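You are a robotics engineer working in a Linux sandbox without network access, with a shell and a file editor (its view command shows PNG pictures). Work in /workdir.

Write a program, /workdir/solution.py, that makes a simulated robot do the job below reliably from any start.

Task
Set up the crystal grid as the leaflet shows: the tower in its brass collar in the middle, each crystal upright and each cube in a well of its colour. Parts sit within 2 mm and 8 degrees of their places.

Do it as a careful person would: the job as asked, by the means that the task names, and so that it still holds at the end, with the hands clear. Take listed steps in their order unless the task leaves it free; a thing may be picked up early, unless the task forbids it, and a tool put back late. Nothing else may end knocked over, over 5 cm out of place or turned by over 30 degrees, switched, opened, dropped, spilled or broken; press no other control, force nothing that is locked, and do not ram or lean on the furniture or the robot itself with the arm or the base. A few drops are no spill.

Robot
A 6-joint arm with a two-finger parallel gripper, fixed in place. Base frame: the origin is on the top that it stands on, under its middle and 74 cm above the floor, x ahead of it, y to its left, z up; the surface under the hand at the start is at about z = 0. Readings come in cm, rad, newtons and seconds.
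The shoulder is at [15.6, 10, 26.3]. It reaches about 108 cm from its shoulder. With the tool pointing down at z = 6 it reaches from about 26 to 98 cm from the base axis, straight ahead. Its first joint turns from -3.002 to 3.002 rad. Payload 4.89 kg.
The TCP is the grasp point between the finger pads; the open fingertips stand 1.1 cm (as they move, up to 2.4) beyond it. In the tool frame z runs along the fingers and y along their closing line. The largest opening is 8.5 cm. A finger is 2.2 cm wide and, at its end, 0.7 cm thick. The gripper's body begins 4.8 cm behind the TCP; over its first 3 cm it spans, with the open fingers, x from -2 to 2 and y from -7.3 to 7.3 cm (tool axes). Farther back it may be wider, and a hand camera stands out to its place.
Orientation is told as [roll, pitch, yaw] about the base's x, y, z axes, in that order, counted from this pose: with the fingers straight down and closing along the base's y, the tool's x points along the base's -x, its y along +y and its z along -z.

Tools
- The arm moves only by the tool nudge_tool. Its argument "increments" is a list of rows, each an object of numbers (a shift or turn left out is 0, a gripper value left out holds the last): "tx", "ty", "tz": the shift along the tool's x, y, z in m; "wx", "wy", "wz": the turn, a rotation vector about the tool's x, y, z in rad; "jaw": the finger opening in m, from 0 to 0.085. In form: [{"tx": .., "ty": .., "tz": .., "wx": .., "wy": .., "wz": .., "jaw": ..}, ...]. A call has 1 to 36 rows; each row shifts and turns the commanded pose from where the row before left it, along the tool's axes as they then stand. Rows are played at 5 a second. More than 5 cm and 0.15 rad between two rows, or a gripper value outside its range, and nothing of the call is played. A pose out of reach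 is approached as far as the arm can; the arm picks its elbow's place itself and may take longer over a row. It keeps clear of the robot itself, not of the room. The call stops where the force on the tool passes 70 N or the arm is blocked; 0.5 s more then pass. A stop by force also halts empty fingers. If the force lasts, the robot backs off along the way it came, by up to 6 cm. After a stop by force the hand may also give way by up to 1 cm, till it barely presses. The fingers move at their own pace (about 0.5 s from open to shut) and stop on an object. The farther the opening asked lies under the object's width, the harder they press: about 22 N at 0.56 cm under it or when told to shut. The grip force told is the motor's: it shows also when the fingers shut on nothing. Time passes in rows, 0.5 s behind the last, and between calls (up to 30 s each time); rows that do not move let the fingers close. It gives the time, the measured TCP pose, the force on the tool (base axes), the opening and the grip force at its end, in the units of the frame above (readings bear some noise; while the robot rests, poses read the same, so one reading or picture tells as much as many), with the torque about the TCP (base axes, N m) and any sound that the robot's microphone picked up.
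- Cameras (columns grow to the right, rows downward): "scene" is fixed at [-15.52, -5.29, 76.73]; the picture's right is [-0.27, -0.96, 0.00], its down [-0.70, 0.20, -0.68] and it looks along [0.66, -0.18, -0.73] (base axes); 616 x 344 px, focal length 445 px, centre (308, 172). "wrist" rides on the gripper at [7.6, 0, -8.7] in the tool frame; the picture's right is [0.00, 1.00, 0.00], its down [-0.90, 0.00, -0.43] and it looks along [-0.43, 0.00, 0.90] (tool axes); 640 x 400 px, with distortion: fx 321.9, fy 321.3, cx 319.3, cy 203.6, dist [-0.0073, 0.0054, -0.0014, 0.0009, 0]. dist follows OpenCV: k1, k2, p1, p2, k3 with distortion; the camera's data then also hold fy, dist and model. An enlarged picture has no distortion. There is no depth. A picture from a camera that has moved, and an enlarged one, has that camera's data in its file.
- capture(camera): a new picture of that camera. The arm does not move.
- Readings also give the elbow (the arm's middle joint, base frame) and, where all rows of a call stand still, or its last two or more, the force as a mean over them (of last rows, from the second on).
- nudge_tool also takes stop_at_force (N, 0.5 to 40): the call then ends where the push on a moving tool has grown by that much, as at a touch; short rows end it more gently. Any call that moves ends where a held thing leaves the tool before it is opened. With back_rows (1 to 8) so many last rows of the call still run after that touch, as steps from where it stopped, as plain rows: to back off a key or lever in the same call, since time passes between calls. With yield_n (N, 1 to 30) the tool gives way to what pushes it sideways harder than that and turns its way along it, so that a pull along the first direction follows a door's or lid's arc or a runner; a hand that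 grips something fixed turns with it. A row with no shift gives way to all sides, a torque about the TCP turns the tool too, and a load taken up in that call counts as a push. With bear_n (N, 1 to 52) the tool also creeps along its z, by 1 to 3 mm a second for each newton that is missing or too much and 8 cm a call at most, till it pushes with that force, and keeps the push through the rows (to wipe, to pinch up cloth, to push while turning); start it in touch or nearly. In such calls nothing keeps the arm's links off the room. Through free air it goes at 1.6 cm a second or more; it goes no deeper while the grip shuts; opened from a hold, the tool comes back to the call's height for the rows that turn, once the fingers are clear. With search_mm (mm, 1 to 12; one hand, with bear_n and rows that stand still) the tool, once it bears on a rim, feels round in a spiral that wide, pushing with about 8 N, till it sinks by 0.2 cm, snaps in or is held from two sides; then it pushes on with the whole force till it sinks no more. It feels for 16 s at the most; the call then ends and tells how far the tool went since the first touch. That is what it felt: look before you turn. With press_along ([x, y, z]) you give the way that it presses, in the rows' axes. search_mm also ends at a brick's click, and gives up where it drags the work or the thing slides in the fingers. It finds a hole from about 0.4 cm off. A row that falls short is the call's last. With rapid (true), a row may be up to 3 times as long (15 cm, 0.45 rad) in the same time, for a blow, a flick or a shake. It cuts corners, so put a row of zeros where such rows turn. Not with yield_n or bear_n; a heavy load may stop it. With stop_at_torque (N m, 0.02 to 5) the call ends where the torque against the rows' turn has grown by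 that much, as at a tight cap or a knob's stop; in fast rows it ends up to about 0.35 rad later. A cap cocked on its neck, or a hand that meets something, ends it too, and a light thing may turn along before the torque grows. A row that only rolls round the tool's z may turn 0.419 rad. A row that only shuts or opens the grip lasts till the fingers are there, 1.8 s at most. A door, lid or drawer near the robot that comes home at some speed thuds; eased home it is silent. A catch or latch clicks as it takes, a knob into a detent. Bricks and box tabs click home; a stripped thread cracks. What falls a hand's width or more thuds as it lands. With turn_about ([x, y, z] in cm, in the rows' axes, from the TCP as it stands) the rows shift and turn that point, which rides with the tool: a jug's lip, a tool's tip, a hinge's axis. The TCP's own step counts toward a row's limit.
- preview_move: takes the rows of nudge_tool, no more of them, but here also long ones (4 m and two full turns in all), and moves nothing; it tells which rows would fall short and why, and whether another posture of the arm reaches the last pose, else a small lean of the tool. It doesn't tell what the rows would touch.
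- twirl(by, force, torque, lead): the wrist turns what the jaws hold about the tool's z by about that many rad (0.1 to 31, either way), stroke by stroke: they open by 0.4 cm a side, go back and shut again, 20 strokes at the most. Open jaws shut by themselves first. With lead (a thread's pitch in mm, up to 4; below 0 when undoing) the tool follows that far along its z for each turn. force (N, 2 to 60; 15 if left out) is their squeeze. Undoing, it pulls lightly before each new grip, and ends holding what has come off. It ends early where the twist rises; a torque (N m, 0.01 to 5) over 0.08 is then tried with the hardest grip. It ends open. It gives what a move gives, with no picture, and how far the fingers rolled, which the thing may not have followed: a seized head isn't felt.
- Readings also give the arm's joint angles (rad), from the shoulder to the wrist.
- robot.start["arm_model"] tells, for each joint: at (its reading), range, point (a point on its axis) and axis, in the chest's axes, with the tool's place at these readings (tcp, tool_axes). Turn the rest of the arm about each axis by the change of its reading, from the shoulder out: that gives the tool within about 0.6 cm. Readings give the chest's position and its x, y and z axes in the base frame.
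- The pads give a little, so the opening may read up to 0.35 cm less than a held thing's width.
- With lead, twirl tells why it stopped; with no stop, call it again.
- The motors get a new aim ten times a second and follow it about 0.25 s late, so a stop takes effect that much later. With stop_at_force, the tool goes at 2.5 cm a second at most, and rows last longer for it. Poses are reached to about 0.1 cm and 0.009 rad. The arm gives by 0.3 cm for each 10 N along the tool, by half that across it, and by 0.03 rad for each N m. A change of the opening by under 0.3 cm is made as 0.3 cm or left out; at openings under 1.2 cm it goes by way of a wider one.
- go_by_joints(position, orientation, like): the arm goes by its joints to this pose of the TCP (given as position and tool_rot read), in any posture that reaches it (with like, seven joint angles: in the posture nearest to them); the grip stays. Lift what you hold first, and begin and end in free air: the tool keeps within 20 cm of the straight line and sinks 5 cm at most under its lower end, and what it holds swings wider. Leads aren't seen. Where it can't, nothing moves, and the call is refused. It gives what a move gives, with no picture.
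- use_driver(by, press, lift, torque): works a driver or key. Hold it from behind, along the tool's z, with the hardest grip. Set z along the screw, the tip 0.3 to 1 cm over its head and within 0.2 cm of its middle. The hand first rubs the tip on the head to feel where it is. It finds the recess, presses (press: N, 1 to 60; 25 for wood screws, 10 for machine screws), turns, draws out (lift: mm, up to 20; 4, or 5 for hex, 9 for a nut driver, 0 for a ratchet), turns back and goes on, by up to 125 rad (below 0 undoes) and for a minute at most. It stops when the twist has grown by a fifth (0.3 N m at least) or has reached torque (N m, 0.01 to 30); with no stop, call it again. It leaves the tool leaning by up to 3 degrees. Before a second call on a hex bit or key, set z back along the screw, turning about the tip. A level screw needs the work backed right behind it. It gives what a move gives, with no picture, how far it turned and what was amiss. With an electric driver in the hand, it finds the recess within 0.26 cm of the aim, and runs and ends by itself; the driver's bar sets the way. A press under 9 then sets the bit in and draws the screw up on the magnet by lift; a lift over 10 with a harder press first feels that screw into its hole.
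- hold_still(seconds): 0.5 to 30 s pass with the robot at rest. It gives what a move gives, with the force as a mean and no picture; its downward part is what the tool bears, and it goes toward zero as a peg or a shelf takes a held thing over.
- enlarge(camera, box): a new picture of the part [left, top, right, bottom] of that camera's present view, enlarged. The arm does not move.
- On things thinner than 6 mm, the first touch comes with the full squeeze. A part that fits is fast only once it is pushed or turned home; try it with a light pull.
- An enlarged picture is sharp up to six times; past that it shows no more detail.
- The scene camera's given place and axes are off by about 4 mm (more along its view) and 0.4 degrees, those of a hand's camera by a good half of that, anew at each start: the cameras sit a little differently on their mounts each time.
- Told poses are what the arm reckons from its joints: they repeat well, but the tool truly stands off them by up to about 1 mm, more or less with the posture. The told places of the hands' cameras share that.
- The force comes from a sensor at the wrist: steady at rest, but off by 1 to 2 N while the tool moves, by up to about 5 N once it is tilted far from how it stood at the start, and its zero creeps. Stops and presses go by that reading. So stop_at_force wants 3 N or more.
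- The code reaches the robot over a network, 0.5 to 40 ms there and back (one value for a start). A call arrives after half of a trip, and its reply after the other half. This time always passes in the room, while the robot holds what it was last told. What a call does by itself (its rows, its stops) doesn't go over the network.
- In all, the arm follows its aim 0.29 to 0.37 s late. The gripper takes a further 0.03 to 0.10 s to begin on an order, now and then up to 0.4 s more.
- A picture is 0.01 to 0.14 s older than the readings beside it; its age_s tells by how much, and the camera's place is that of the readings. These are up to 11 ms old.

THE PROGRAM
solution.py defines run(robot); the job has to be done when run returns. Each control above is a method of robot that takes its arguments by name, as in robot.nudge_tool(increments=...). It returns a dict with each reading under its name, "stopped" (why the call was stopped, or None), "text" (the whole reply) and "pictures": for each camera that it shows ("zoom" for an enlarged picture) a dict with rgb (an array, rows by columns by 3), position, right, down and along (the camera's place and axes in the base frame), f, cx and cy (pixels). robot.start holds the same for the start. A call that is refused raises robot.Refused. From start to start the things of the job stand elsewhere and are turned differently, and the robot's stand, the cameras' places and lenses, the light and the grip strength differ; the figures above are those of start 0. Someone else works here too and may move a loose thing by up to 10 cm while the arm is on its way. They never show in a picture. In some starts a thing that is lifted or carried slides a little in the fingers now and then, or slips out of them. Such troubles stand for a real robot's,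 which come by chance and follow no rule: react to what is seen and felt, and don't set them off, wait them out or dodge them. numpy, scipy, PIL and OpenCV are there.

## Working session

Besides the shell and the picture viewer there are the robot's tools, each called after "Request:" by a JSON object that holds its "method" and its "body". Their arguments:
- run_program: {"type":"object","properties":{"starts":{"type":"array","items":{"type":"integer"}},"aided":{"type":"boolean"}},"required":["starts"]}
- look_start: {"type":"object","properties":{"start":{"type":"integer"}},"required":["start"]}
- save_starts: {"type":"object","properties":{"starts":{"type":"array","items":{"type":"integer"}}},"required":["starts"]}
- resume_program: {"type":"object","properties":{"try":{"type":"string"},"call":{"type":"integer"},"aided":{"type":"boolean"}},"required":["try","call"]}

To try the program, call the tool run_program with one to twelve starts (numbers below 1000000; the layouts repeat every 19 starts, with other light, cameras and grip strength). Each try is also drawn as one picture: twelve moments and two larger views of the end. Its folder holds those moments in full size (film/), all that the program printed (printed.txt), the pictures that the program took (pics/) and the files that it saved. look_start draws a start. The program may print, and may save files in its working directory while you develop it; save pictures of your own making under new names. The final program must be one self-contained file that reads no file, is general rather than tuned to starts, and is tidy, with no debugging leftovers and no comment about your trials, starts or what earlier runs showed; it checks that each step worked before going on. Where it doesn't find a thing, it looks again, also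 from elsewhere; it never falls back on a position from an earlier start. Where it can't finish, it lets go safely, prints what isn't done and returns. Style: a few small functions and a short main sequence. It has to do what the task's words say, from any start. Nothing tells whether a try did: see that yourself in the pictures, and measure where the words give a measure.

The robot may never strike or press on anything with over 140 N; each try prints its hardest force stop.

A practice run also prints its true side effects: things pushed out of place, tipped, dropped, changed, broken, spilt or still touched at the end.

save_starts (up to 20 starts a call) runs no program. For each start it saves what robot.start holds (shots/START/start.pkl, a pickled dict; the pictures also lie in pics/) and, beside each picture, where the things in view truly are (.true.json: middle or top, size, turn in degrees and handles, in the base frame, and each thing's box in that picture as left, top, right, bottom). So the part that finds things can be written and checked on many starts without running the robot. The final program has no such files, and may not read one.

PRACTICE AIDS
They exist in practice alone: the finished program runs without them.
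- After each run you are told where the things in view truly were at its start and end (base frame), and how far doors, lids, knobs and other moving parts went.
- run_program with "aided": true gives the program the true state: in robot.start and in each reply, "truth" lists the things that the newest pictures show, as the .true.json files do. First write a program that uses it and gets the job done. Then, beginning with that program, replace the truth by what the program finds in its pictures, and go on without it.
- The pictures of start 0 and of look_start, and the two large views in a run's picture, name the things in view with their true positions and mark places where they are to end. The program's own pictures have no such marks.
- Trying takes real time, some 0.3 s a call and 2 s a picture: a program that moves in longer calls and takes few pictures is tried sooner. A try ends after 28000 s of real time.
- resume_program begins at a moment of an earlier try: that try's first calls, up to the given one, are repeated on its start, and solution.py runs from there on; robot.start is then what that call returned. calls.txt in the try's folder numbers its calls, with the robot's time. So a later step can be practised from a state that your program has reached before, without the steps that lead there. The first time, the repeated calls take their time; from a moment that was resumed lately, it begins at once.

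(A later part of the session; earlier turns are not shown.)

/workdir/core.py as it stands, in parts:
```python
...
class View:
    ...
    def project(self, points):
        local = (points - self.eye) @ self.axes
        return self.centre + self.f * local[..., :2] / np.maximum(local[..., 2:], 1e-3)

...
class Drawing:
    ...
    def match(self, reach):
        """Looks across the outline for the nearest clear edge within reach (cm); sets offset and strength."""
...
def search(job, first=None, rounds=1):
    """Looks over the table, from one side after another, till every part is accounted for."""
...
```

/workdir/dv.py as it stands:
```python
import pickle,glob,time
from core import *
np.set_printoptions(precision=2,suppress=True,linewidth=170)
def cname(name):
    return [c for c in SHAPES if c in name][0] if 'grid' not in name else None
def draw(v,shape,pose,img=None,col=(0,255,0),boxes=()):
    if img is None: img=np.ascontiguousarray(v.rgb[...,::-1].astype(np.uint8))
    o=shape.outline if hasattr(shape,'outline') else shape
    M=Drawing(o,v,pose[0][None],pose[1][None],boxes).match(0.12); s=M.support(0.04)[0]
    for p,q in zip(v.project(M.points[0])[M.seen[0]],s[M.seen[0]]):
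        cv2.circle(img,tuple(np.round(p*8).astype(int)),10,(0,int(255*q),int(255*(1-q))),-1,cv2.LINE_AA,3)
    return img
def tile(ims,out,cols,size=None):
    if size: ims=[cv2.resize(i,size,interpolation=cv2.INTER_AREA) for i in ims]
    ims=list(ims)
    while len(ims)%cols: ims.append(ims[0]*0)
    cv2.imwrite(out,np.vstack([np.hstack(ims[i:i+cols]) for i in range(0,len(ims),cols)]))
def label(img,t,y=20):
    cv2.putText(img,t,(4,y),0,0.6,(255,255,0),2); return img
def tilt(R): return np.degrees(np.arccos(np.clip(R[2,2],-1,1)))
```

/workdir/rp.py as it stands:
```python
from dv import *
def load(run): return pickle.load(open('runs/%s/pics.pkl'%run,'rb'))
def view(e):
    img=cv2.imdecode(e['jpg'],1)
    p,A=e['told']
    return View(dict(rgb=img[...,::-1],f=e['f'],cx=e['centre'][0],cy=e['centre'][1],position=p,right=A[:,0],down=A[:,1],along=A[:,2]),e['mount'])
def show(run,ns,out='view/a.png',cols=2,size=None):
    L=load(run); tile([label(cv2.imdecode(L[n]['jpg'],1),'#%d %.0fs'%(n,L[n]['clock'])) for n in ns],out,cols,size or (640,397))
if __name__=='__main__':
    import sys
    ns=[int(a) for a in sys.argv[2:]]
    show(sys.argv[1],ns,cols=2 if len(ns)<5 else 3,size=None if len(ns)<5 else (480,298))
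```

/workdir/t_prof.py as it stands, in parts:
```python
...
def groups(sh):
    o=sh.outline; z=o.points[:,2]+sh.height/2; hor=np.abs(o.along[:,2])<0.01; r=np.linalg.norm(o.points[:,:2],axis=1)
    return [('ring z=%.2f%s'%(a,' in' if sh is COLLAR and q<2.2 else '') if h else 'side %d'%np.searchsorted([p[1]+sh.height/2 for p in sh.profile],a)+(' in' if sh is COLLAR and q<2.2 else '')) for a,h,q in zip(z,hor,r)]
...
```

```bash
cd /workdir && cat > sm.py <<'E'
import sys,re
# short story of a run: only the plans that are not plain successes
for run in sys.argv[1:]:
    print('==',run); blocks=[[]]
    for l in open('runs/%s/log.txt'%run):
        if ' PLAN ' in l: blocks.append([])
        blocks[-1].append(l.rstrip())
    for b in blocks[1:]:
        t='\n'.join(b)
        if 'TROUBLE' not in t and 'SPOT' not in t and ' -1 ' not in t and 'look_at' not in t: continue
        m=re.match(r' *([\d.]+) PLAN (\w+) (\[.*?\]) y\S+ t(\d+).*?(well|SPOT) (\[.*?\]) cost (\S+) pick .*? t(\d+).*place .*? t(\d+)',b[0])
        out='%s %s %s t%s %s %s c%s %s/%s'%tuple(re.sub(' +',' ',x) for x in m.groups())
        n=0
        for l in b[1:]:
            if 'DROP' in l: out+=' DROP'+re.sub(' +',' ',l[l.index('['):])
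            if 'TROUBLE' in l: out+=' !'+l.split('TROUBLE')[1].replace(' the part','').replace(' is no longer in the fingers','gone')
            if 'look_at' in l: n+=1
            if re.search(r'seat #\d+ \w+ -1',l): out+=' '+''.join(re.search(r'seat (#\d+) (\w)',l).groups())+'-'
        print(out,'looks%d'%n if n else '')
E
python sm.py 023_start57 023_start72 023_start60 023_start75
```

```text
== 023_start57
45.6 white [ 73.55 -30.69 5.1 ] t0 well [ 48.5 -34. 6.3] c0.2/0.0 0/0 DROP[ 48.53 -34.03 9.7 ] !gone looks2
78.3 pink [ 64.43 -36.1 3.35] t0 well [ 45.5 -39.2 4.2] c0.1/0.0 0/0 DROP[ 49.31 -38.56 12.1 ] !gone #39p- #41p- looks3
135.5 purple [ 30.03 -29.3 3.36] t0 well [ 42.6 -33.9 4.3] c0.0/0.0 0/0 DROP[ 42.57 -34.03 10.27] !gone #56p- #58p- looks25
267.2 purple [ 72.82 -37.02 3.35] t0 well [ 42.6 -33.9 4.2] c0.1/0.0 0/0 ! did not go in looks1
412.1 blue [ 25.05 -24.19 2.01] t0 well [ 39.9 -28.9 3.1] c2.9/0.0 0/0 ! did not go in 
434.6 red [ 22.14 -29.18 2.01] t0 well [ 40. -38.9 3.1] c0.3/0.0 0/0 ! the fingers did not shut on looks1
514.9 blue [ 36.6 -15.98 1.12] t0 well [ 40. -28.9 3.1] c2.8/0.0 0/0 ! did not go in 
557.2 blue [ 36.65 -16.04 1.11] t0 SPOT [ 38.6 -10. 1.1] c0.1/0.0 0/0 
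575.5 blue [38.61 -9.96 1.13] t0 SPOT [44.6 -8. 1.1] c0.0/0.0 0/0 
592.5 blue [44.61 -8.08 1.11] t0 SPOT [ 50.6 -10. 1.1] c0.0/0.0 0/0 
610.0 blue [ 50.66 -10.03 1.12] t0 SPOT [50.6 -4. 1.1] c0.0/0.0 0/0 
627.4 blue [50.63 -4.06 1.12] t0 SPOT [44.6 -4. 1.1] c0.0/0.0 0/0 
645.0 blue [44.67 -4.06 1.12] t0 SPOT [ 46.6 -10. 1.1] c0.0/0.0 0/0 
662.8 blue [ 46.65 -10.04 1.11] t0 SPOT [ 40.6 -10. 1.1] c0.0/0.0 0/0 
680.7 blue [40.57 -9.92 1.12] t0 SPOT [ 46.6 -10. 1.1] c0.0/0.0 0/0 
698.0 blue [ 46.7 -10.09 1.12] t0 SPOT [ 40.6 -10. 1.1] c0.0/0.0 0/0 
715.3 blue [ 40.61 -10.03 1.12] t0 SPOT [40.6 -4. 1.1] c0.0/0.0 0/0 
732.8 blue [40.65 -4.02 1.11] t0 SPOT [ 42.6 -10. 1.1] c0.0/0.0 0/0 
750.2 blue [42.7 -9.94 1.11] t0 SPOT [48.6 -8. 1.1] c0.0/0.0 0/0 
767.7 blue [48.63 -7.98 1.12] t0 SPOT [42.6 -8. 1.1] c0.0/0.0 0/0 
785.2 blue [42.63 -8.07 1.12] t0 SPOT [ 48.6 -10. 1.1] c0.0/0.0 0/0 
802.5 blue [ 48.63 -10.04 1.12] t0 SPOT [ 42.6 -10. 1.1] c0.0/0.0 0/0 
819.8 blue [42.62 -9.95 1.11] t0 SPOT [48.6 -8. 1.1] c0.0/0.0 0/0 
837.1 blue [48.67 -8.06 1.12] t0 SPOT [42.6 -8. 1.1] c0.0/0.0 0/0 
854.5 blue [42.65 -7.98 1.12] t0 SPOT [ 48.6 -10. 1.1] c0.0/0.0 0/0 looks2
882.3 purple [ 41.78 -32.12 3.78] t90 SPOT [ 30.6 -27.9 1.9] c6.4/4.2 0/0 ! there is no room for the fingers 
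888.8 blue [ 48.61 -10. 1.12] t0 well [ 39.9 -29. 3.1] c2.7/0.0 0/0 looks2
917.4 purple [ 41.77 -32.15 3.68] t90 SPOT [ 26.5 -33.9 1.9] c7.2/4.3 0/0 
943.1 purple [ 26.64 -33.94 1.89] t90 SPOT [ 26.5 -33.9 3.4] c4.7/2.0 35/55 
963.0 purple [ 26.61 -34. 3.34] t0 well [ 42.6 -33.9 4.2] c0.2/0.0 0/0 looks2
== 023_start72
42.9 white [ 74.45 -30.4 5.11] t0 well [ 48.5 -34.1 6.3] c0.2/0.0 0/0 DROP[ 74.43 -30.41 16.77] !gone looks1
60.3 white [ 74.28 -30.59 5.11] t0 well [ 48.5 -34.1 6.3] c0.3/0.1 0/0 DROP[ 74.34 -30.57 16.81] !gone looks1
99.2 purple [ 32.11 -32.78 3.35] t0 well [ 51.5 -28.8 4.3] c0.0/0.0 0/0 DROP[ 51.58 -28.84 13.26] !gone #47p- #49p- looks3
127.9 purple [ 48.05 -29.59 5.21] t0 well [ 51.5 -28.8 4.3] c0.5/0.4 0/0 DROP[ 51.52 -28.86 6.71] !gone #58p- #60p- looks4
170.6 purple [ 51.41 -29.02 4.93] t5 well [ 51.5 -28.9 4.3] c0.2/0.2 5/0 ! did not go in 
204.8 pink [ 69.03 -29.34 3.35] t0 well [ 45.3 -28.8 4.2] c0.1/0.0 0/0 DROP[ 45.34 -28.76 6.81] !gone #81p- #83p- looks5
251.2 pink [ 45.26 -28.7 4.89] t5 well [ 45.3 -28.9 4.2] c0.3/0.2 5/0 ! does not lie as it did looks1
347.3 purple [ 83.31 -23.63 3.36] t0 well [ 42.4 -34.1 4.3] c0.1/0.0 0/0 DROP[ 42.3 -34.09 6.81] !gone #131p- #133p- looks12
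434.3 purple [ 42.19 -33.78 4.63] t10 well [ 42.4 -34.1 4.3] c0.7/0.4 10/0 ! does not lie as it did looks23
533.0 purple [ 54.45 -15.34 2.45] t0 well [ 51.4 -39.2 4.3] c0.2/0.0 0/0 looks22
650.9 teal [ 31.99 -24.69 2. ] t0 well [ 48.2 -24.1 3.1] c0.2/0.0 0/0 DROP[ 32.03 -24.67 11.86] !gone looks1
675.7 orange [ 65.04 -24.65 2. ] t0 well [ 48.5 -43.9 3.1] c0.3/0.0 0/0 ! the fingers did not shut on looks1
757.2 green [ 83.96 -34.62 2.01] t0 well [ 56.9 -29. 3.1] c0.2/0.0 0/0 DROP[ 83.95 -34.62 11.96] !gone looks1
795.8 teal [ 32.1 -24.71 2. ] t0 well [ 48.2 -24.1 3.1] c0.3/0.0 0/0 DROP[ 48.27 -24.12 10.15] !gone looks2
819.2 green [ 84.18 -34.81 2. ] t0 well [ 56.9 -29. 3.1] c0.2/0.0 0/0 looks3
859.6 purple [ 41.6 -33.34 5.19] t11 well [ 42.4 -34.1 4.3] c0.7/0.6 11/0 ! does not lie as it did looks34
1024.7 purple [ 42.22 -33.82 4.64] t7 well [ 42.3 -34.1 4.3] c1.6/1.3 7/0 ! does not lie as it did looks6
1055.8 purple [ 42.11 -33.83 4.59] t10 well [ 42.3 -34.1 4.3] c1.8/1.5 10/0 ! does not lie as it did looks10
1104.9 purple [ 42.22 -33.85 4.64] t7 well [ 42.3 -34.1 4.3] c1.5/1.2 7/0 ! did not go in 
1142.4 purple [ 26.44 -34.17 3.35] t0 well [ 42.2 -33.9 4.3] c0.1/0.0 0/0 looks3
== 023_start60
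83.0 purple [ 22.87 -45.01 3.36] t0 well [ 46.6 -33.9 4.3] c0.2/0.0 0/0 DROP[ 36.38 -38.63 17.55] !gone looks1
120.2 pink [ 18.28 -43.39 3.36] t0 well [ 49.5 -39.1 4.3] c0.2/0.0 0/0 DROP[ 49.5 -39.07 17.59] !gone #56p- #58p- looks3
266.5 blue [ 20.03 -29.31 2.01] t0 well [ 35. -34.1 3.1] c0.1/0.0 0/0 DROP[ 35. -34.07 13.05] !gone #102b- #104b- looks3
333.1 green [ 78.15 -29.23 2. ] t0 well [ 52.1 -34.2 3.1] c0.1/0.0 0/0 DROP[ 70.74 -30.54 11.82] !gone looks1
374.1 green [ 73.11 -30.09 2.02] t0 well [ 52.2 -34.2 3.1] c0.2/0.0 0/0 !gone #137g- #139g- looks3
397.4 green [ 58.52 -33.15 2. ] t90 SPOT [ 61.6 -33.1 2. ] c4.9/1.9 35/55 !gone looks1
415.6 green [ 58.64 -33.14 2. ] t90 SPOT [ 61.6 -33.1 2. ] c5.2/1.9 35/55 
438.4 green [ 61.54 -33.12 2. ] t0 well [ 52.2 -34.2 3.1] c0.2/0.0 0/0 looks6
== 023_start75
19.6 brass [54.81 4.61 1.7 ] t0 well [32.2 23. 2.9] c0.4/0.0 0/0 ! there is no room for the fingers 
107.8 pink [46.32 0.67 3.36] t0 well [30.6 17.3 4.3] c0.1/0.0 0/0 DROP[41.1 6.18 12.05] !gone looks1
125.0 purple [ 9.84 38.04 3.35] t0 well [33.8 28.8 4.3] c0.1/0.0 0/0 DROP[18.81 34.59 12.04] !gone looks1
143.8 pink [53.37 -6.42 3.36] t0 well [30.6 17.3 4.3] c0.2/0.0 0/0 DROP[36.33 11.29 12.08] !gone #63p- #65p- looks3
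173.2 purple [ 6.83 50.28 2.46] t0 well [33.7 28.8 4.2] c0.2/0.0 0/0 DROP[17.53 41.7 12.09] !gone looks1
238.9 pink [42.68 4.62 3.36] t0 well [38. 24.5 4.3] c0.1/0.0 0/0 DROP[37.99 24.53 6.81] !gone #94p- #96p- looks8
302.9 pink [38.32 24.31 4.65] t8 well [38. 24.6 4.2] c0.4/0.3 8/0 DROP[37.96 24.07 8.08] !gone #116p- #118p- looks3
366.9 pink [40.14 25.37 3.81] t90 SPOT [50.5 15.9 1.9] c2.6/0.0 0/0 
388.4 pink [50.56 16. 1.91] t90 SPOT [50.5 15.9 3.4] c4.7/3.0 55/35 
466.9 green [ 3.41 34.45 2.01] t0 well [22.8 25.6 3.1] c0.1/0.0 0/0 DROP[ 3.43 34.44 11.79] !gone looks1
529.6 teal [61.78 -2.17 1.1 ] t90 SPOT [57.6 3.1 2. ] c2.5/0.4 0/0 DROP[59.7 0.48 11.82] !gone looks1
548.4 green [ 5.31 35.38 2. ] t90 SPOT [ 8.2 38.6 2. ] c2.6/0.0 0/0 
573.9 green [ 8.22 38.78 2. ] t90 SPOT [ 8.2 38.6 2. ] c4.6/2.9 55/35 
595.7 green [ 8.09 38.67 2.06] t0 well [22.8 25.6 3.1] c0.1/0.0 0/0 DROP[ 8.16 38.72 11.88] !gone looks5
641.5 teal [63.85 -4.45 1.1 ] t90 SPOT [57.6 3.1 2. ] c2.0/0.0 0/0 
661.8 teal [57.55 3.13 2.01] t90 SPOT [57.6 3.1 2. ] c4.5/1.9 35/55 
681.2 teal [57.55 3.24 2.03] t0 well [25.2 16. 3.1] c1.4/0.5 12/12 looks2
```

```bash
cd /workdir && cat > tv.py <<'E'
from rp import *
import sys
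ims=[]
for a in sys.argv[1:]:
    run,ns=a.split(':'); L=load(run)
    for n in map(int,ns.split(',')):
        e=L[n]; v=view(e)
        t=sorted([t for t in e['truth'] or [] if cname(t['name'])],key=lambda t:np.linalg.norm(v.project(np.array(t['centre']))-v.size/2))[:1]
        print(run,n,[(x['name'][:6],x['centre'],x['yaw'],x.get('tilt')) for x in t])
        ims.append(label(cv2.imdecode(e['jpg'],1),'%s #%d'%(run[-2:],n)))
tile(ims,'view/a.png',3 if len(ims)<10 else 4,(480,298) if len(ims)<10 else (400,248))
E
python tv.py 023_start72:58,60,81,83,131,133 023_start57:56,58 023_start60:56,58 023_start75:94,96; sed -n '/120.2 PLAN/,/ 170/p' runs/023_start60/log.txt | cut -c1-150 | head -24
```

```text
023_start72 58 [('purple', [51.1, -28.8, 4.4], 120.0, 11)]
023_start72 60 [('purple', [51.1, -28.8, 4.4], 120.0, 11)]
023_start72 81 [('pink c', [44.9, -28.8, 4.4], 61.0, 11)]
023_start72 83 [('pink c', [44.9, -28.8, 4.4], 61.0, 11)]
023_start72 131 [('purple', [42.1, -33.7, 4.4], -179.0, 13)]
023_start72 133 [('purple', [42.1, -33.7, 4.4], -179.0, 13)]
023_start57 56 [('purple', [42.2, -33.3, 4.5], 58.0, 21)]
023_start57 58 [('purple', [42.2, -33.3, 4.5], 58.0, 21)]
023_start60 56 [('pink c', [48.4, -39.8, 3.7], 155.0, 90)]
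023_start60 58 [('pink c', [48.4, -39.8, 3.7], 155.0, 90)]
023_start75 94 [('pink c', [38.2, 24.3, 4.4], -165.0, 11)]
023_start75 96 [('pink c', [38.2, 24.3, 4.4], -165.0, 11)]
 120.2 PLAN pink [ 18.28 -43.39   3.36] y7 t0 well [ 49.5 -39.1   4.3] cost 0.2/0.0 pick [ 18.28 -43.39   4.49] y-23 t0 place [ 49.5  -39.11   5.41] y
 122.9    id #53 pink [ 18.3 -43.4   3.4] -> pink [ 18.3  -43.4    3.36] y7 t0 4.9:9/0.91
 122.9   scan #52 missing 
 127.5    follow True {'stop_at_force': 6} err [0.03 0.01 0.01] F [ 0.8 -0.1  0.3] w 3.61
 128.7    grip #54 True [0.01 0.04 0.  ] [-0.09  0.01  0.9 ] ev 6.5 sh 0.73 w 2.0
 128.7   took pink w 2.0
 131.9 DROP pink [ 49.5  -39.07  17.59]
 134.2 TROUBLE the part is no longer in the fingers
 140.1   look_at [ 44. -39.   3.] True [ 47.41 -41.37  22.37] y-30 t11
 140.1    plate #55 True [0.01 0.03 0.  ] 0.000 sh 0.88
 140.1    seat #56 pink -1 [0.11 0.01 0.  ] [-0.02  0.02 -3.02] ev -0.4 sh 0.26 alt 1.3
 147.7   look_at [ 44. -39.   3.] True [ 40.34 -42.32  22.42] y-135 t11
 147.7    plate #57 True [ 0.08  0.01 -0.02] 0.000 sh 0.89
 147.7    seat #58 pink -1 [ 0.1  -0.01  0.  ] [-0.04  0.01  3.55] ev -0.7 sh 0.32 alt 0.2
 150.1   look_at [ 50. -39.   1.] True [ 49.6  -47.28  27.73] y-90 t12 top[-0.   0.2 -1. ]
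 150.1    id #60 white [ 46.8 -53.2   1.5] -> None None 8.4:4/0.55 1.6:4/0.48 4.9:3/0.45 2.2:2/0.56
 150.1    id #61 pink [ 47.6 -41.6   4.2] -> pink [ 48.37 -39.89   3.78] y-167 t90 top[ 0.4  0.9 -0. ] 4.9:14/0.95
 150.1   scan #59 missing 
 150.1 PLAN purple [ 76.04 -34.52   3.35] y17 t0 well [ 37.6 -39.    4.3] cost 0.2/0.0 pick [ 76.04 -34.52   4.49] y-73 t0 place [ 37.59 -39.01   5.39
 154.7    id #63 purple [ 76.  -34.5   3.4] -> purple [ 76.   -34.44   3.36] y17 t0 4.9:9/0.90
 154.7   scan #62 missing 
 159.4    follow True {'stop_at_force': 6} err [ 0.01 -0.06 -0.03] F [-0.3  0.2  0.8] w 3.61
 160.6    grip #64 True [ 0.03 -0.    0.  ] [ 0.12 -0.04  0.59] ev 6.0 sh 0.73 w 2.0
 160.6   took purple w 2.0
```

View /workdir/view/a.png

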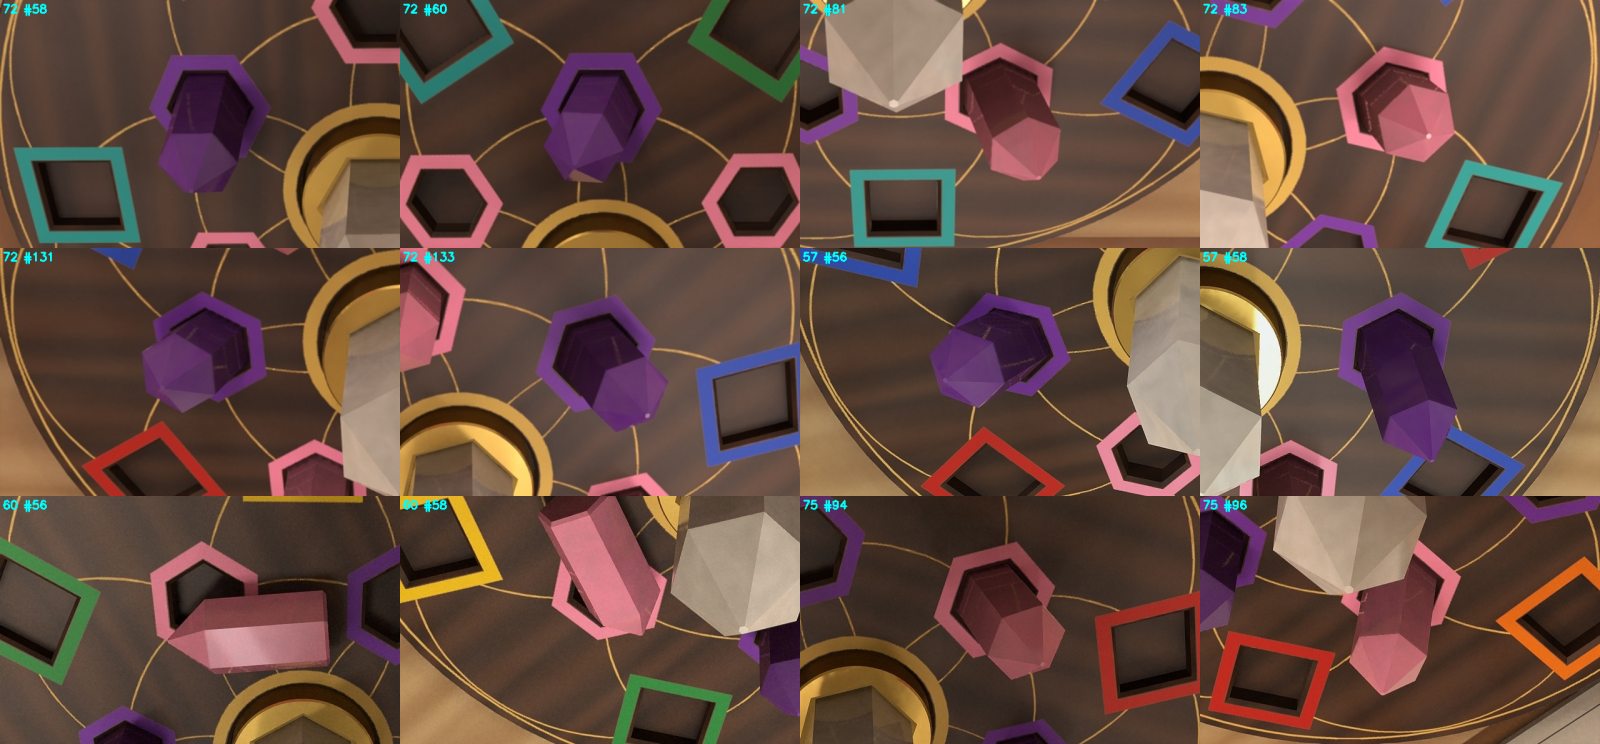

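```bash
cd /workdir && ls && wc -l src/*.py && cat build.sh && cat src/10_kit.py src/15_hand.py src/20_view.py
```

```text
6
base_dev.py
build.sh
calib.pkl
collect1.py
core.py
cubes.pkl
dv.py
ed.py
good_022.py
meas1.py
mont.py
ov_stand.py
pics
poses.pkl
rp.py
runs
seat.pkl
shots
sm.py
solution.py
src
src_bak1
start0
t_ch.py
t_ch2.py
t_ch3.py
t_col.py
t_col2.py
t_det.py
t_dims.py
t_end.py
t_fill.py
t_fit.py
t_flip.py
t_hand.py
t_hand2.py
t_ins.py
t_jam.py
t_mount.py
t_one.py
t_plan.py
t_plate.py
t_prof.py
t_ring.py
t_room.py
t_seat.py
tab.py
tr.sh
tv.py
v1.py
v2.py
v3.py
view
  146 src/10_kit.py
   74 src/15_hand.py
  130 src/20_view.py
   82 src/30_plate.py
  247 src/40_parts.py
  175 src/50_world.py
   75 src/60_arm.py
  193 src/70_plan.py
  471 src/80_job.py
   70 src/90_dev.py
   24 src/95_stress.py
 1687 total
cat src/[1-8]*.py > core.py; cat core.py src/90_dev.py > solution.py
[ "$1" = stress ] && cat src/95_stress.py >> solution.py
true
"""Sets up the crystal grid: collar and tower, then the crystals, then the cubes.

Lengths are in cm. A pose is a pair (position, rotation matrix).
"""
import functools
import itertools

import cv2
import numpy as np
from scipy.optimize import least_squares
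from scipy.spatial import cKDTree
from scipy.spatial.transform import Rotation

X, Y, Z = np.eye(3)
DEG = np.pi / 180


def turn(vector):
    return Rotation.from_rotvec(vector).as_matrix()


def angle_between(a, b):
    return Rotation.from_matrix(a.T @ b).magnitude()


def nearest_turn(rotation, ways, wanted):
    """Of a rotation followed by each of these ways, the one that is nearest to the wanted one."""
    return max((rotation @ way for way in ways), key=lambda found: np.sum(found * wanted))


def unit(v):
    return v / (np.linalg.norm(v, axis=-1, keepdims=True) + 1e-9)


def heading(angle):
    return np.array([np.cos(angle), np.sin(angle), 0.0])


def compose(a, b):
    return a[0] + a[1] @ b[0], a[1] @ b[1]


def inverse(pose):
    return -pose[1].T @ pose[0], pose[1].T


def to_world(pose, points):
    return pose[0] + points @ pose[1].T


def to_local(pose, points):
    return (points - pose[0]) @ pose[1]


# ---------------------------------------------------------------- the kit

def polygon(sides, apothem, z):
    """Corners of a regular polygon that has a flat facing +x."""
    angles = (np.arange(sides) - 0.5) * 2 * np.pi / sides
    return np.array([heading(a) * apothem / np.cos(np.pi / sides) + z * Z for a in angles])


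def prism_edges(sides, profile, rounded=False, inward=False):
    """Edges (start, end, face normal, face normal, is sharp) of a profile [(apothem, z), ...] swept round z."""
    rings = [polygon(sides, *level) for level in profile]
    sign = -1 if inward else 1
    slopes = [(0, -1), *[(sign * (b[1] - a[1]), sign * (a[0] - b[0])) for a, b in zip(profile, profile[1:])], (0, 1)]
    normal = [[unit(heading(k * 2 * np.pi / sides) * out + Z * up) for k in range(sides)] for out, up in slopes]
    edges = []
    for i, k in itertools.product(range(len(rings)), range(sides)):
        edges.append((rings[i][k], rings[i][(k + 1) % sides], normal[i][k], normal[i + 1][k], True))
        if i:
            edges.append((rings[i - 1][k], rings[i][k], normal[i][k], normal[i][k - 1], not rounded))
    return edges


class Outline:
    """Points spread along a thing's edges, to be matched with a picture."""

    def __init__(self, edges, spacing):
        rows = []
        for a, b, left, right, sharp in edges:
            length = np.linalg.norm(b - a)
            count = round(length / spacing + 0.2)
            rows += [(a + (b - a) * (i + 0.5) / count, unit(b - a), left, right, sharp, length / count)
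                     for i in range(count)]
        self.points, self.along, self.left, self.right, self.sharp, self.length = map(np.array, zip(*rows))


class Shape:
    """A turned or faceted solid. Its frame lies in the middle of its height, z up, with a flat facing +x."""

    def __init__(self, sides, profile, hole=None):
        self.height = profile[-1][1]
        self.width = 2 * max(apothem for apothem, _ in profile)
        self.profile = [(apothem, z - self.height / 2) for apothem, z in profile]
        self.sides, self.round = (6 if hole else sides), bool(hole)
        edges = prism_edges(sides, self.profile, rounded=self.round)
        if hole:
            edges += prism_edges(6, [(apothem, z - self.height / 2) for apothem, z in hole], inward=True)
        self.outline = Outline(edges, spacing=self.width / 8)
        self.corners = np.vstack([polygon(sides, *level) for level in self.profile])
        self.radius = np.linalg.norm(self.corners, axis=1).max()
        self.half = np.array([self.width, self.width, self.height]) / 2
        apothems, heights = np.transpose(self.profile)
        levels = np.linspace(heights[0], heights[-1], round(self.height / 0.55) + 1)
        rims = [polygon(min(sides, 12), np.interp(z, heights, apothems), z) for z in levels]
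        self.spins = [turn(Z * k * 2 * np.pi / self.sides) for k in range(self.sides)]
        self.skin = np.vstack(rims + [(rim + np.roll(rim, 1, 0)) / 2 for rim in rims] + [levels[[0, -1], None] * Z])


COLLAR = Shape(32, [(2.41, 0), (2.49, 0.08), (2.49, 1.55), (2.44, 1.6)], hole=[(1.64, 0), (1.64, 1.48), (1.76, 1.6)])
TOWER = Shape(6, [(1.45, 0), (1.6, 0.16), (1.6, 6.26), (0.11, 8.4)])
CRYSTAL = Shape(6, [(0.9, 0), (1.0, 0.1), (1.0, 3.6), (0.07, 4.9)])
CUBE = Shape(4, [(0.98, 0), (1.1, 0.12), (1.1, 2.08), (0.98, 2.2)])
CUBE_TURNS = list(Rotation.create_group('O').as_matrix())
CUBE_COLOURS = ('red', 'orange', 'yellow', 'green', 'teal', 'blue')
SHAPES = {'brass': COLLAR, 'white': TOWER, 'purple': CRYSTAL, 'pink': CRYSTAL, **dict.fromkeys(CUBE_COLOURS, CUBE)}

# The plate's frame lies in the middle of its top, with +y toward the leaflet. ROOM is the free space over the table.
ROOM = np.array([-60.0, -120.0]), np.array([62.0, 34.5])
PLATE_TOP, PLATE_RADIUS, BOARD_TOP, BOARD_HALF = 2.7, 12.4, 0.9, np.array([36.0, 13.0])


class Well:
    def __init__(self, colour, radius, bearing, depth, ring=None):
        self.colour, self.depth, self.ring = colour, depth, ring
        self.pose = heading(bearing) * radius, turn(Z * bearing)


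WELLS = [Well('brass', 0, 0, 0.6, (32, 2.68, 3.153)), Well('white', 0, 0, 0.6)]
WELLS += [Well(('purple', 'pink')[k % 2], 6.0, k * 60 * DEG, 0.9, (6, 1.175, 1.64)) for k in range(6)]
WELLS += [Well(colour, 9.9, (30 + k * 60) * DEG, 0.7, (4, 1.277, 1.743)) for k, colour in enumerate(CUBE_COLOURS)]
STEPS = WELLS[:1], WELLS[1:2], WELLS[2:8], WELLS[8:]
STOCK = {colour: sum(well.colour == colour for well in WELLS) for colour in SHAPES}
RINGED = [well for well in WELLS if well.ring]


def ring(well, share):
    """Corners of a line in a well's coloured ring: share 0 is its inner border, 1 its outer."""
    sides, inner, outer = well.ring
    return to_world(well.pose, polygon(sides, inner + share * (outer - inner), 0))


RINGS = Outline([(a, b, Z, Z, True) for well in RINGED for share in (0, 1)
                 for a, b in zip(ring(well, share), np.roll(ring(well, share), 1, axis=0))], spacing=0.5)


# ---------------------------------------------------------------- the robot's build

DOWN = np.diag([-1.0, 1.0, -1.0])
SHOULDER = np.array([6.0, 0.0, 26.3])
CAMERA, CAMERA_AXIS = np.array([7.6, 0.0, -8.7]), unit(np.array([-0.43, 0.0, 0.9]))


def box(x, y, z, frame=(np.zeros(3), np.eye(3))):
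    """A box (pose, half sizes) from its extents in a frame."""
    low, high = np.sort([x, y, z], axis=1).T
    return (to_world(frame, (low + high) / 2), frame[1]), (high - low) / 2


def gap_to_boxes(boxes, points):
    """How far each point stays from the nearest box; below zero inside one."""
    gap = np.full(points.shape[:-1], np.inf)
    for pose, half in boxes:
        outside = np.abs(to_local(pose, points)) - half
        gap = np.minimum(gap, np.linalg.norm(np.maximum(outside, 0), axis=-1) + np.minimum(outside.max(-1), 0))
    return gap


STAND = [box((-11, 15), (-22, 13), (6.5, 10)), box((-9, 0), (-19.5, -10.5), (10, 120)),
         box((-3, 15), (-9, 9), (10, 34)), box((-13, 13), (-13, 13), (0, 6.5))]


def fingertip(opening):
    """How far the fingertips stand beyond the TCP."""
    return -3.3 + np.sqrt(5.7 ** 2 - (opening / 2 - 0.6) ** 2)


def hand_boxes(opening, tool=(np.zeros(3), np.eye(3))):
    """The fingers, then the gripper's body and the camera."""
    inner, tip = opening / 2, fingertip(opening)
    finger = [(1.1, 0.7, tip - 3.75, tip), (0.9, 1.35, tip - 3.75, tip - 0.65), (1.4, 1.6, tip - 5, tip - 3.5),
              (1.8, 3.2, tip - 6.2, tip - 4.1), (1.8, 4.3, -7, -4.8)]
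    boxes = [box((-x, x), (side * inner, side * (inner + y)), z, tool) for x, y, *z in finger for side in (1, -1)]
    return boxes + [box((-2, 2), (-6, 6), (-9.2, -4.8), tool), box((-3.8, 3.8), (-3.8, 3.8), (-18, -8.3), tool),
                    box((-5.4, -3), (-2, 2), (-12, -7.6), tool), box((3.7, 9.7), (-1.3, 1.3), (-12, -8), tool)]


@functools.lru_cache(64)
def hand_points(opening):
    """Points on the corners and edges of the hand, in the tool frame."""
    spots = np.array([s for s in itertools.product((-1, 0, 1), repeat=3) if np.count_nonzero(s) > 1])
    return np.vstack([pose[0] + spots * half for pose, half in hand_boxes(opening)])


def are_tips(points):
    return points[:, 2] > points[:, 2].max() - 2


class Posture:
    """The arm, elbow up, for a tool pose."""

    def __init__(self, tool):
        wrist = tool[0] - 24.2 * tool[1][:, 2]
        x, y, _ = wrist - SHOULDER
        self.pan = np.arctan2(y, x) - np.arcsin(min(13.4 / np.hypot(x, y), 1))
        ahead, side = heading(self.pan), heading(self.pan + np.pi / 2)
        link = unit(np.cross(tool[1][:, 2], side))
        self.roll = np.arctan2(link @ tool[1][:, 1], -link @ tool[1][:, 0])
        joint = wrist - 10 * link
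        out, up = (joint - SHOULDER) @ ahead, joint[2] - SHOULDER[2]
        self.span = np.hypot(out, up)
        lift = np.arctan2(up, out) + np.arccos(np.clip((self.span ** 2 + 42.5 ** 2 - 39.2 ** 2) / (85 * self.span), -1, 1))
        elbow = SHOULDER + 42.5 * (np.cos(lift) * ahead + np.sin(lift) * Z)
        forearm_end = joint - 13.4 * side
        self.joints = np.array([wrist, joint, forearm_end, (2 * forearm_end + elbow) / 3])

    def possible(self, spare=0.0):
        return 16 + spare < self.span < 81 - spare and -1.82 < self.pan < 1.6 and abs(self.roll) < 2.9 - 0.05 * spare


# ---------------------------------------------------------------- pictures

class View:
    """A picture and its camera. mount is the camera's own error: a shift and a turn in its axes."""

    def __init__(self, picture, mount=np.zeros(6)):
        self.rgb = np.asarray(picture['rgb'], np.float32)
        self.f, self.centre = picture['f'], np.array([picture['cx'], picture['cy']])
        self.size = np.array(self.rgb.shape[1::-1])
        axes = Rotation.from_matrix(np.column_stack([picture[k] for k in ('right', 'down', 'along')])).as_matrix()
        self.told = np.array(picture['position'], float), axes
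        self.blurred = {}
        self.set_mount(mount)

    def set_mount(self, mount):
        self.eye, self.axes = compose(self.told, (mount[:3], turn(mount[3:])))

    def project(self, points):
        local = (points - self.eye) @ self.axes
        return self.centre + self.f * local[..., :2] / np.maximum(local[..., 2:], 1e-3)

    def shows(self, points, margin=3):
        pixels = self.project(points)
        return np.all((pixels > margin) & (pixels < self.size - margin), axis=-1)

    def at_height(self, pixels, z):
        """Where the rays through these pixels come down to height z."""
        flat = (pixels - self.centre) / self.f
        rays = flat @ self.axes[:, :2].T + self.axes[:, 2]
        return self.eye + rays * (z - self.eye[2]) / np.minimum(rays[..., 2:], -1e-3)

    def scale(self, point):
        """Pixels to the cm at this point."""
        return self.f / max((point - self.eye) @ self.axes[:, 2], 1.0)

    def colours(self, points, blur=0.7):
        """The picture's colours at these points, smoothed by about blur pixels."""
        level = max(round(2 * np.log2(blur)), -1)
        if level not in self.blurred:
            self.blurred[level] = cv2.GaussianBlur(self.rgb, (0, 0), 2 ** (level / 2))
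        pixels = self.project(points).astype(np.float32).reshape(-1, 2)
        sheet = np.resize(pixels, (len(pixels) // 1000 + 1, 1000, 2))
        found = cv2.remap(self.blurred[level], sheet, None, cv2.INTER_LINEAR, borderMode=cv2.BORDER_REPLICATE)
        return found.reshape(-1, 3)[:len(pixels)].reshape(points.shape)


def tint(rgb):
    """A colour without its brightness: its redness and blueness over its green, on a log scale."""
    logs = np.log(np.asarray(rgb, np.float32) + 6)
    return logs[..., ::2] - logs[..., 1:2]


def behind(boxes, eye, points):
    """Which points a box (pose, half sizes) hides from the eye."""
    hidden = np.zeros(points.shape[:-1], bool)
    for pose, half in boxes:
        start = to_local(pose, eye)
        way = to_local(pose, points) - start + 1e-9
        first, second = (-half - start) / way, (half - start) / way
        enter, leave = np.minimum(first, second).max(-1), np.maximum(first, second).min(-1)
        hidden |= (enter < leave) & (enter > 0) & (enter < 1)
    return hidden


def contrast(change, brightness):
    """The size of a change of colour against the brightness there; a change of hue counts extra."""
    change = change / (brightness + 15)
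    grey = change.mean(-1, keepdims=True)
    return np.sqrt(grey[..., 0] ** 2 + 2 * np.sum((change - grey) ** 2, -1))


class Drawing:
    """An outline as a view would show it, in each of several poses."""

    def __init__(self, outline, view, places, turns, boxes=()):
        back = turns.transpose(0, 2, 1)
        self.view, self.points = view, places[:, None] + outline.points @ back
        sight = unit(view.eye - self.points)
        facing = [np.sum((normals @ back) * sight, -1) > 0.02 for normals in (outline.left, outline.right)]
        across = np.cross(outline.along @ back, sight)
        self.rim = facing[0] != facing[1]
        self.seen = (self.rim | facing[0] & outline.sharp) & view.shows(self.points)
        self.seen &= ~behind(boxes, view.eye, self.points)
        self.length = outline.length * np.linalg.norm(across, axis=-1) * self.seen
        self.across = unit(across)

    def match(self, reach):
        """Looks across the outline for the nearest clear edge within reach (cm); sets offset and strength."""
        self.offset, self.strength = np.zeros((2,) + self.seen.shape)
        if not self.seen.any():
            return self
        step, steps = reach / 4, np.arange(-5, 6)
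        line = self.points[self.seen][:, None] + self.across[self.seen][:, None] * (steps * step)[:, None]
        colours = self.view.colours(line, 0.6 * step * self.view.scale(self.points[0, 0]))
        slope = contrast(colours[:, 2:] - colours[:, :-2], colours.mean((1, 2), keepdims=True))
        low, top, high = slope[:, :-2], slope[:, 1:-1], slope[:, 2:]
        peak = (top >= low) & (top > high)
        merit = peak * top / (top + 0.1) * np.exp(-(steps[2:-2] / 4) ** 2)
        best = np.arange(len(line)), merit.argmax(1)
        low, top, high = low[best], top[best], high[best]
        fraction = np.clip((high - low) / (2 * np.maximum(2 * top - low - high, 1e-6)), -0.5, 0.5)
        self.offset[self.seen] = (best[1] - 3 + fraction) * step
        self.strength[self.seen] = peak[best] * top ** 2 / (top ** 2 + 0.04 ** 2)
        return self

    def support(self, tolerance):
        """From 0 to 1 for each point: how clearly the picture has an edge just there."""
        return self.strength * np.exp(-0.5 * (self.offset / tolerance) ** 2)


def fit_outline(outline, view, places, turns, reaches, slack=(5, 5, 5, 2, 2, 2), axes=np.eye(3), boxes=()):
    """Slides poses till the outline lies on the pictures' edges.

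    slack is how far each may be off to begin with, in shift and turn along the given axes."""
    frame = np.kron(np.eye(2), axes)
    prior = frame @ np.diag(1 / np.square(slack)) @ frame.T
    first_places, first_turns = places, turns
    for reach in reaches:
        moved = np.hstack([places - first_places,
                           Rotation.from_matrix(turns @ first_turns.transpose(0, 2, 1)).as_rotvec()])
        drawing = Drawing(outline, view, places, turns, boxes).match(reach)
        weight = drawing.support(0.6 * reach) * drawing.length * (0.5 + 0.5 * drawing.rim) / (0.5 * reach) ** 2
        effect = np.concatenate([drawing.across, np.cross(drawing.points - places[:, None], drawing.across)], -1)
        weighted = (effect * weight[..., None]).transpose(0, 2, 1)
        normal = weighted @ effect + prior + np.eye(6) * 0.02 / reach ** 2
        step = np.linalg.solve(normal, weighted @ drawing.offset[..., None] - (moved @ prior)[..., None])[..., 0]
        places, turns = places + step[:, :3], turn(step[:, 3:]) @ turns
    return places, turns
```

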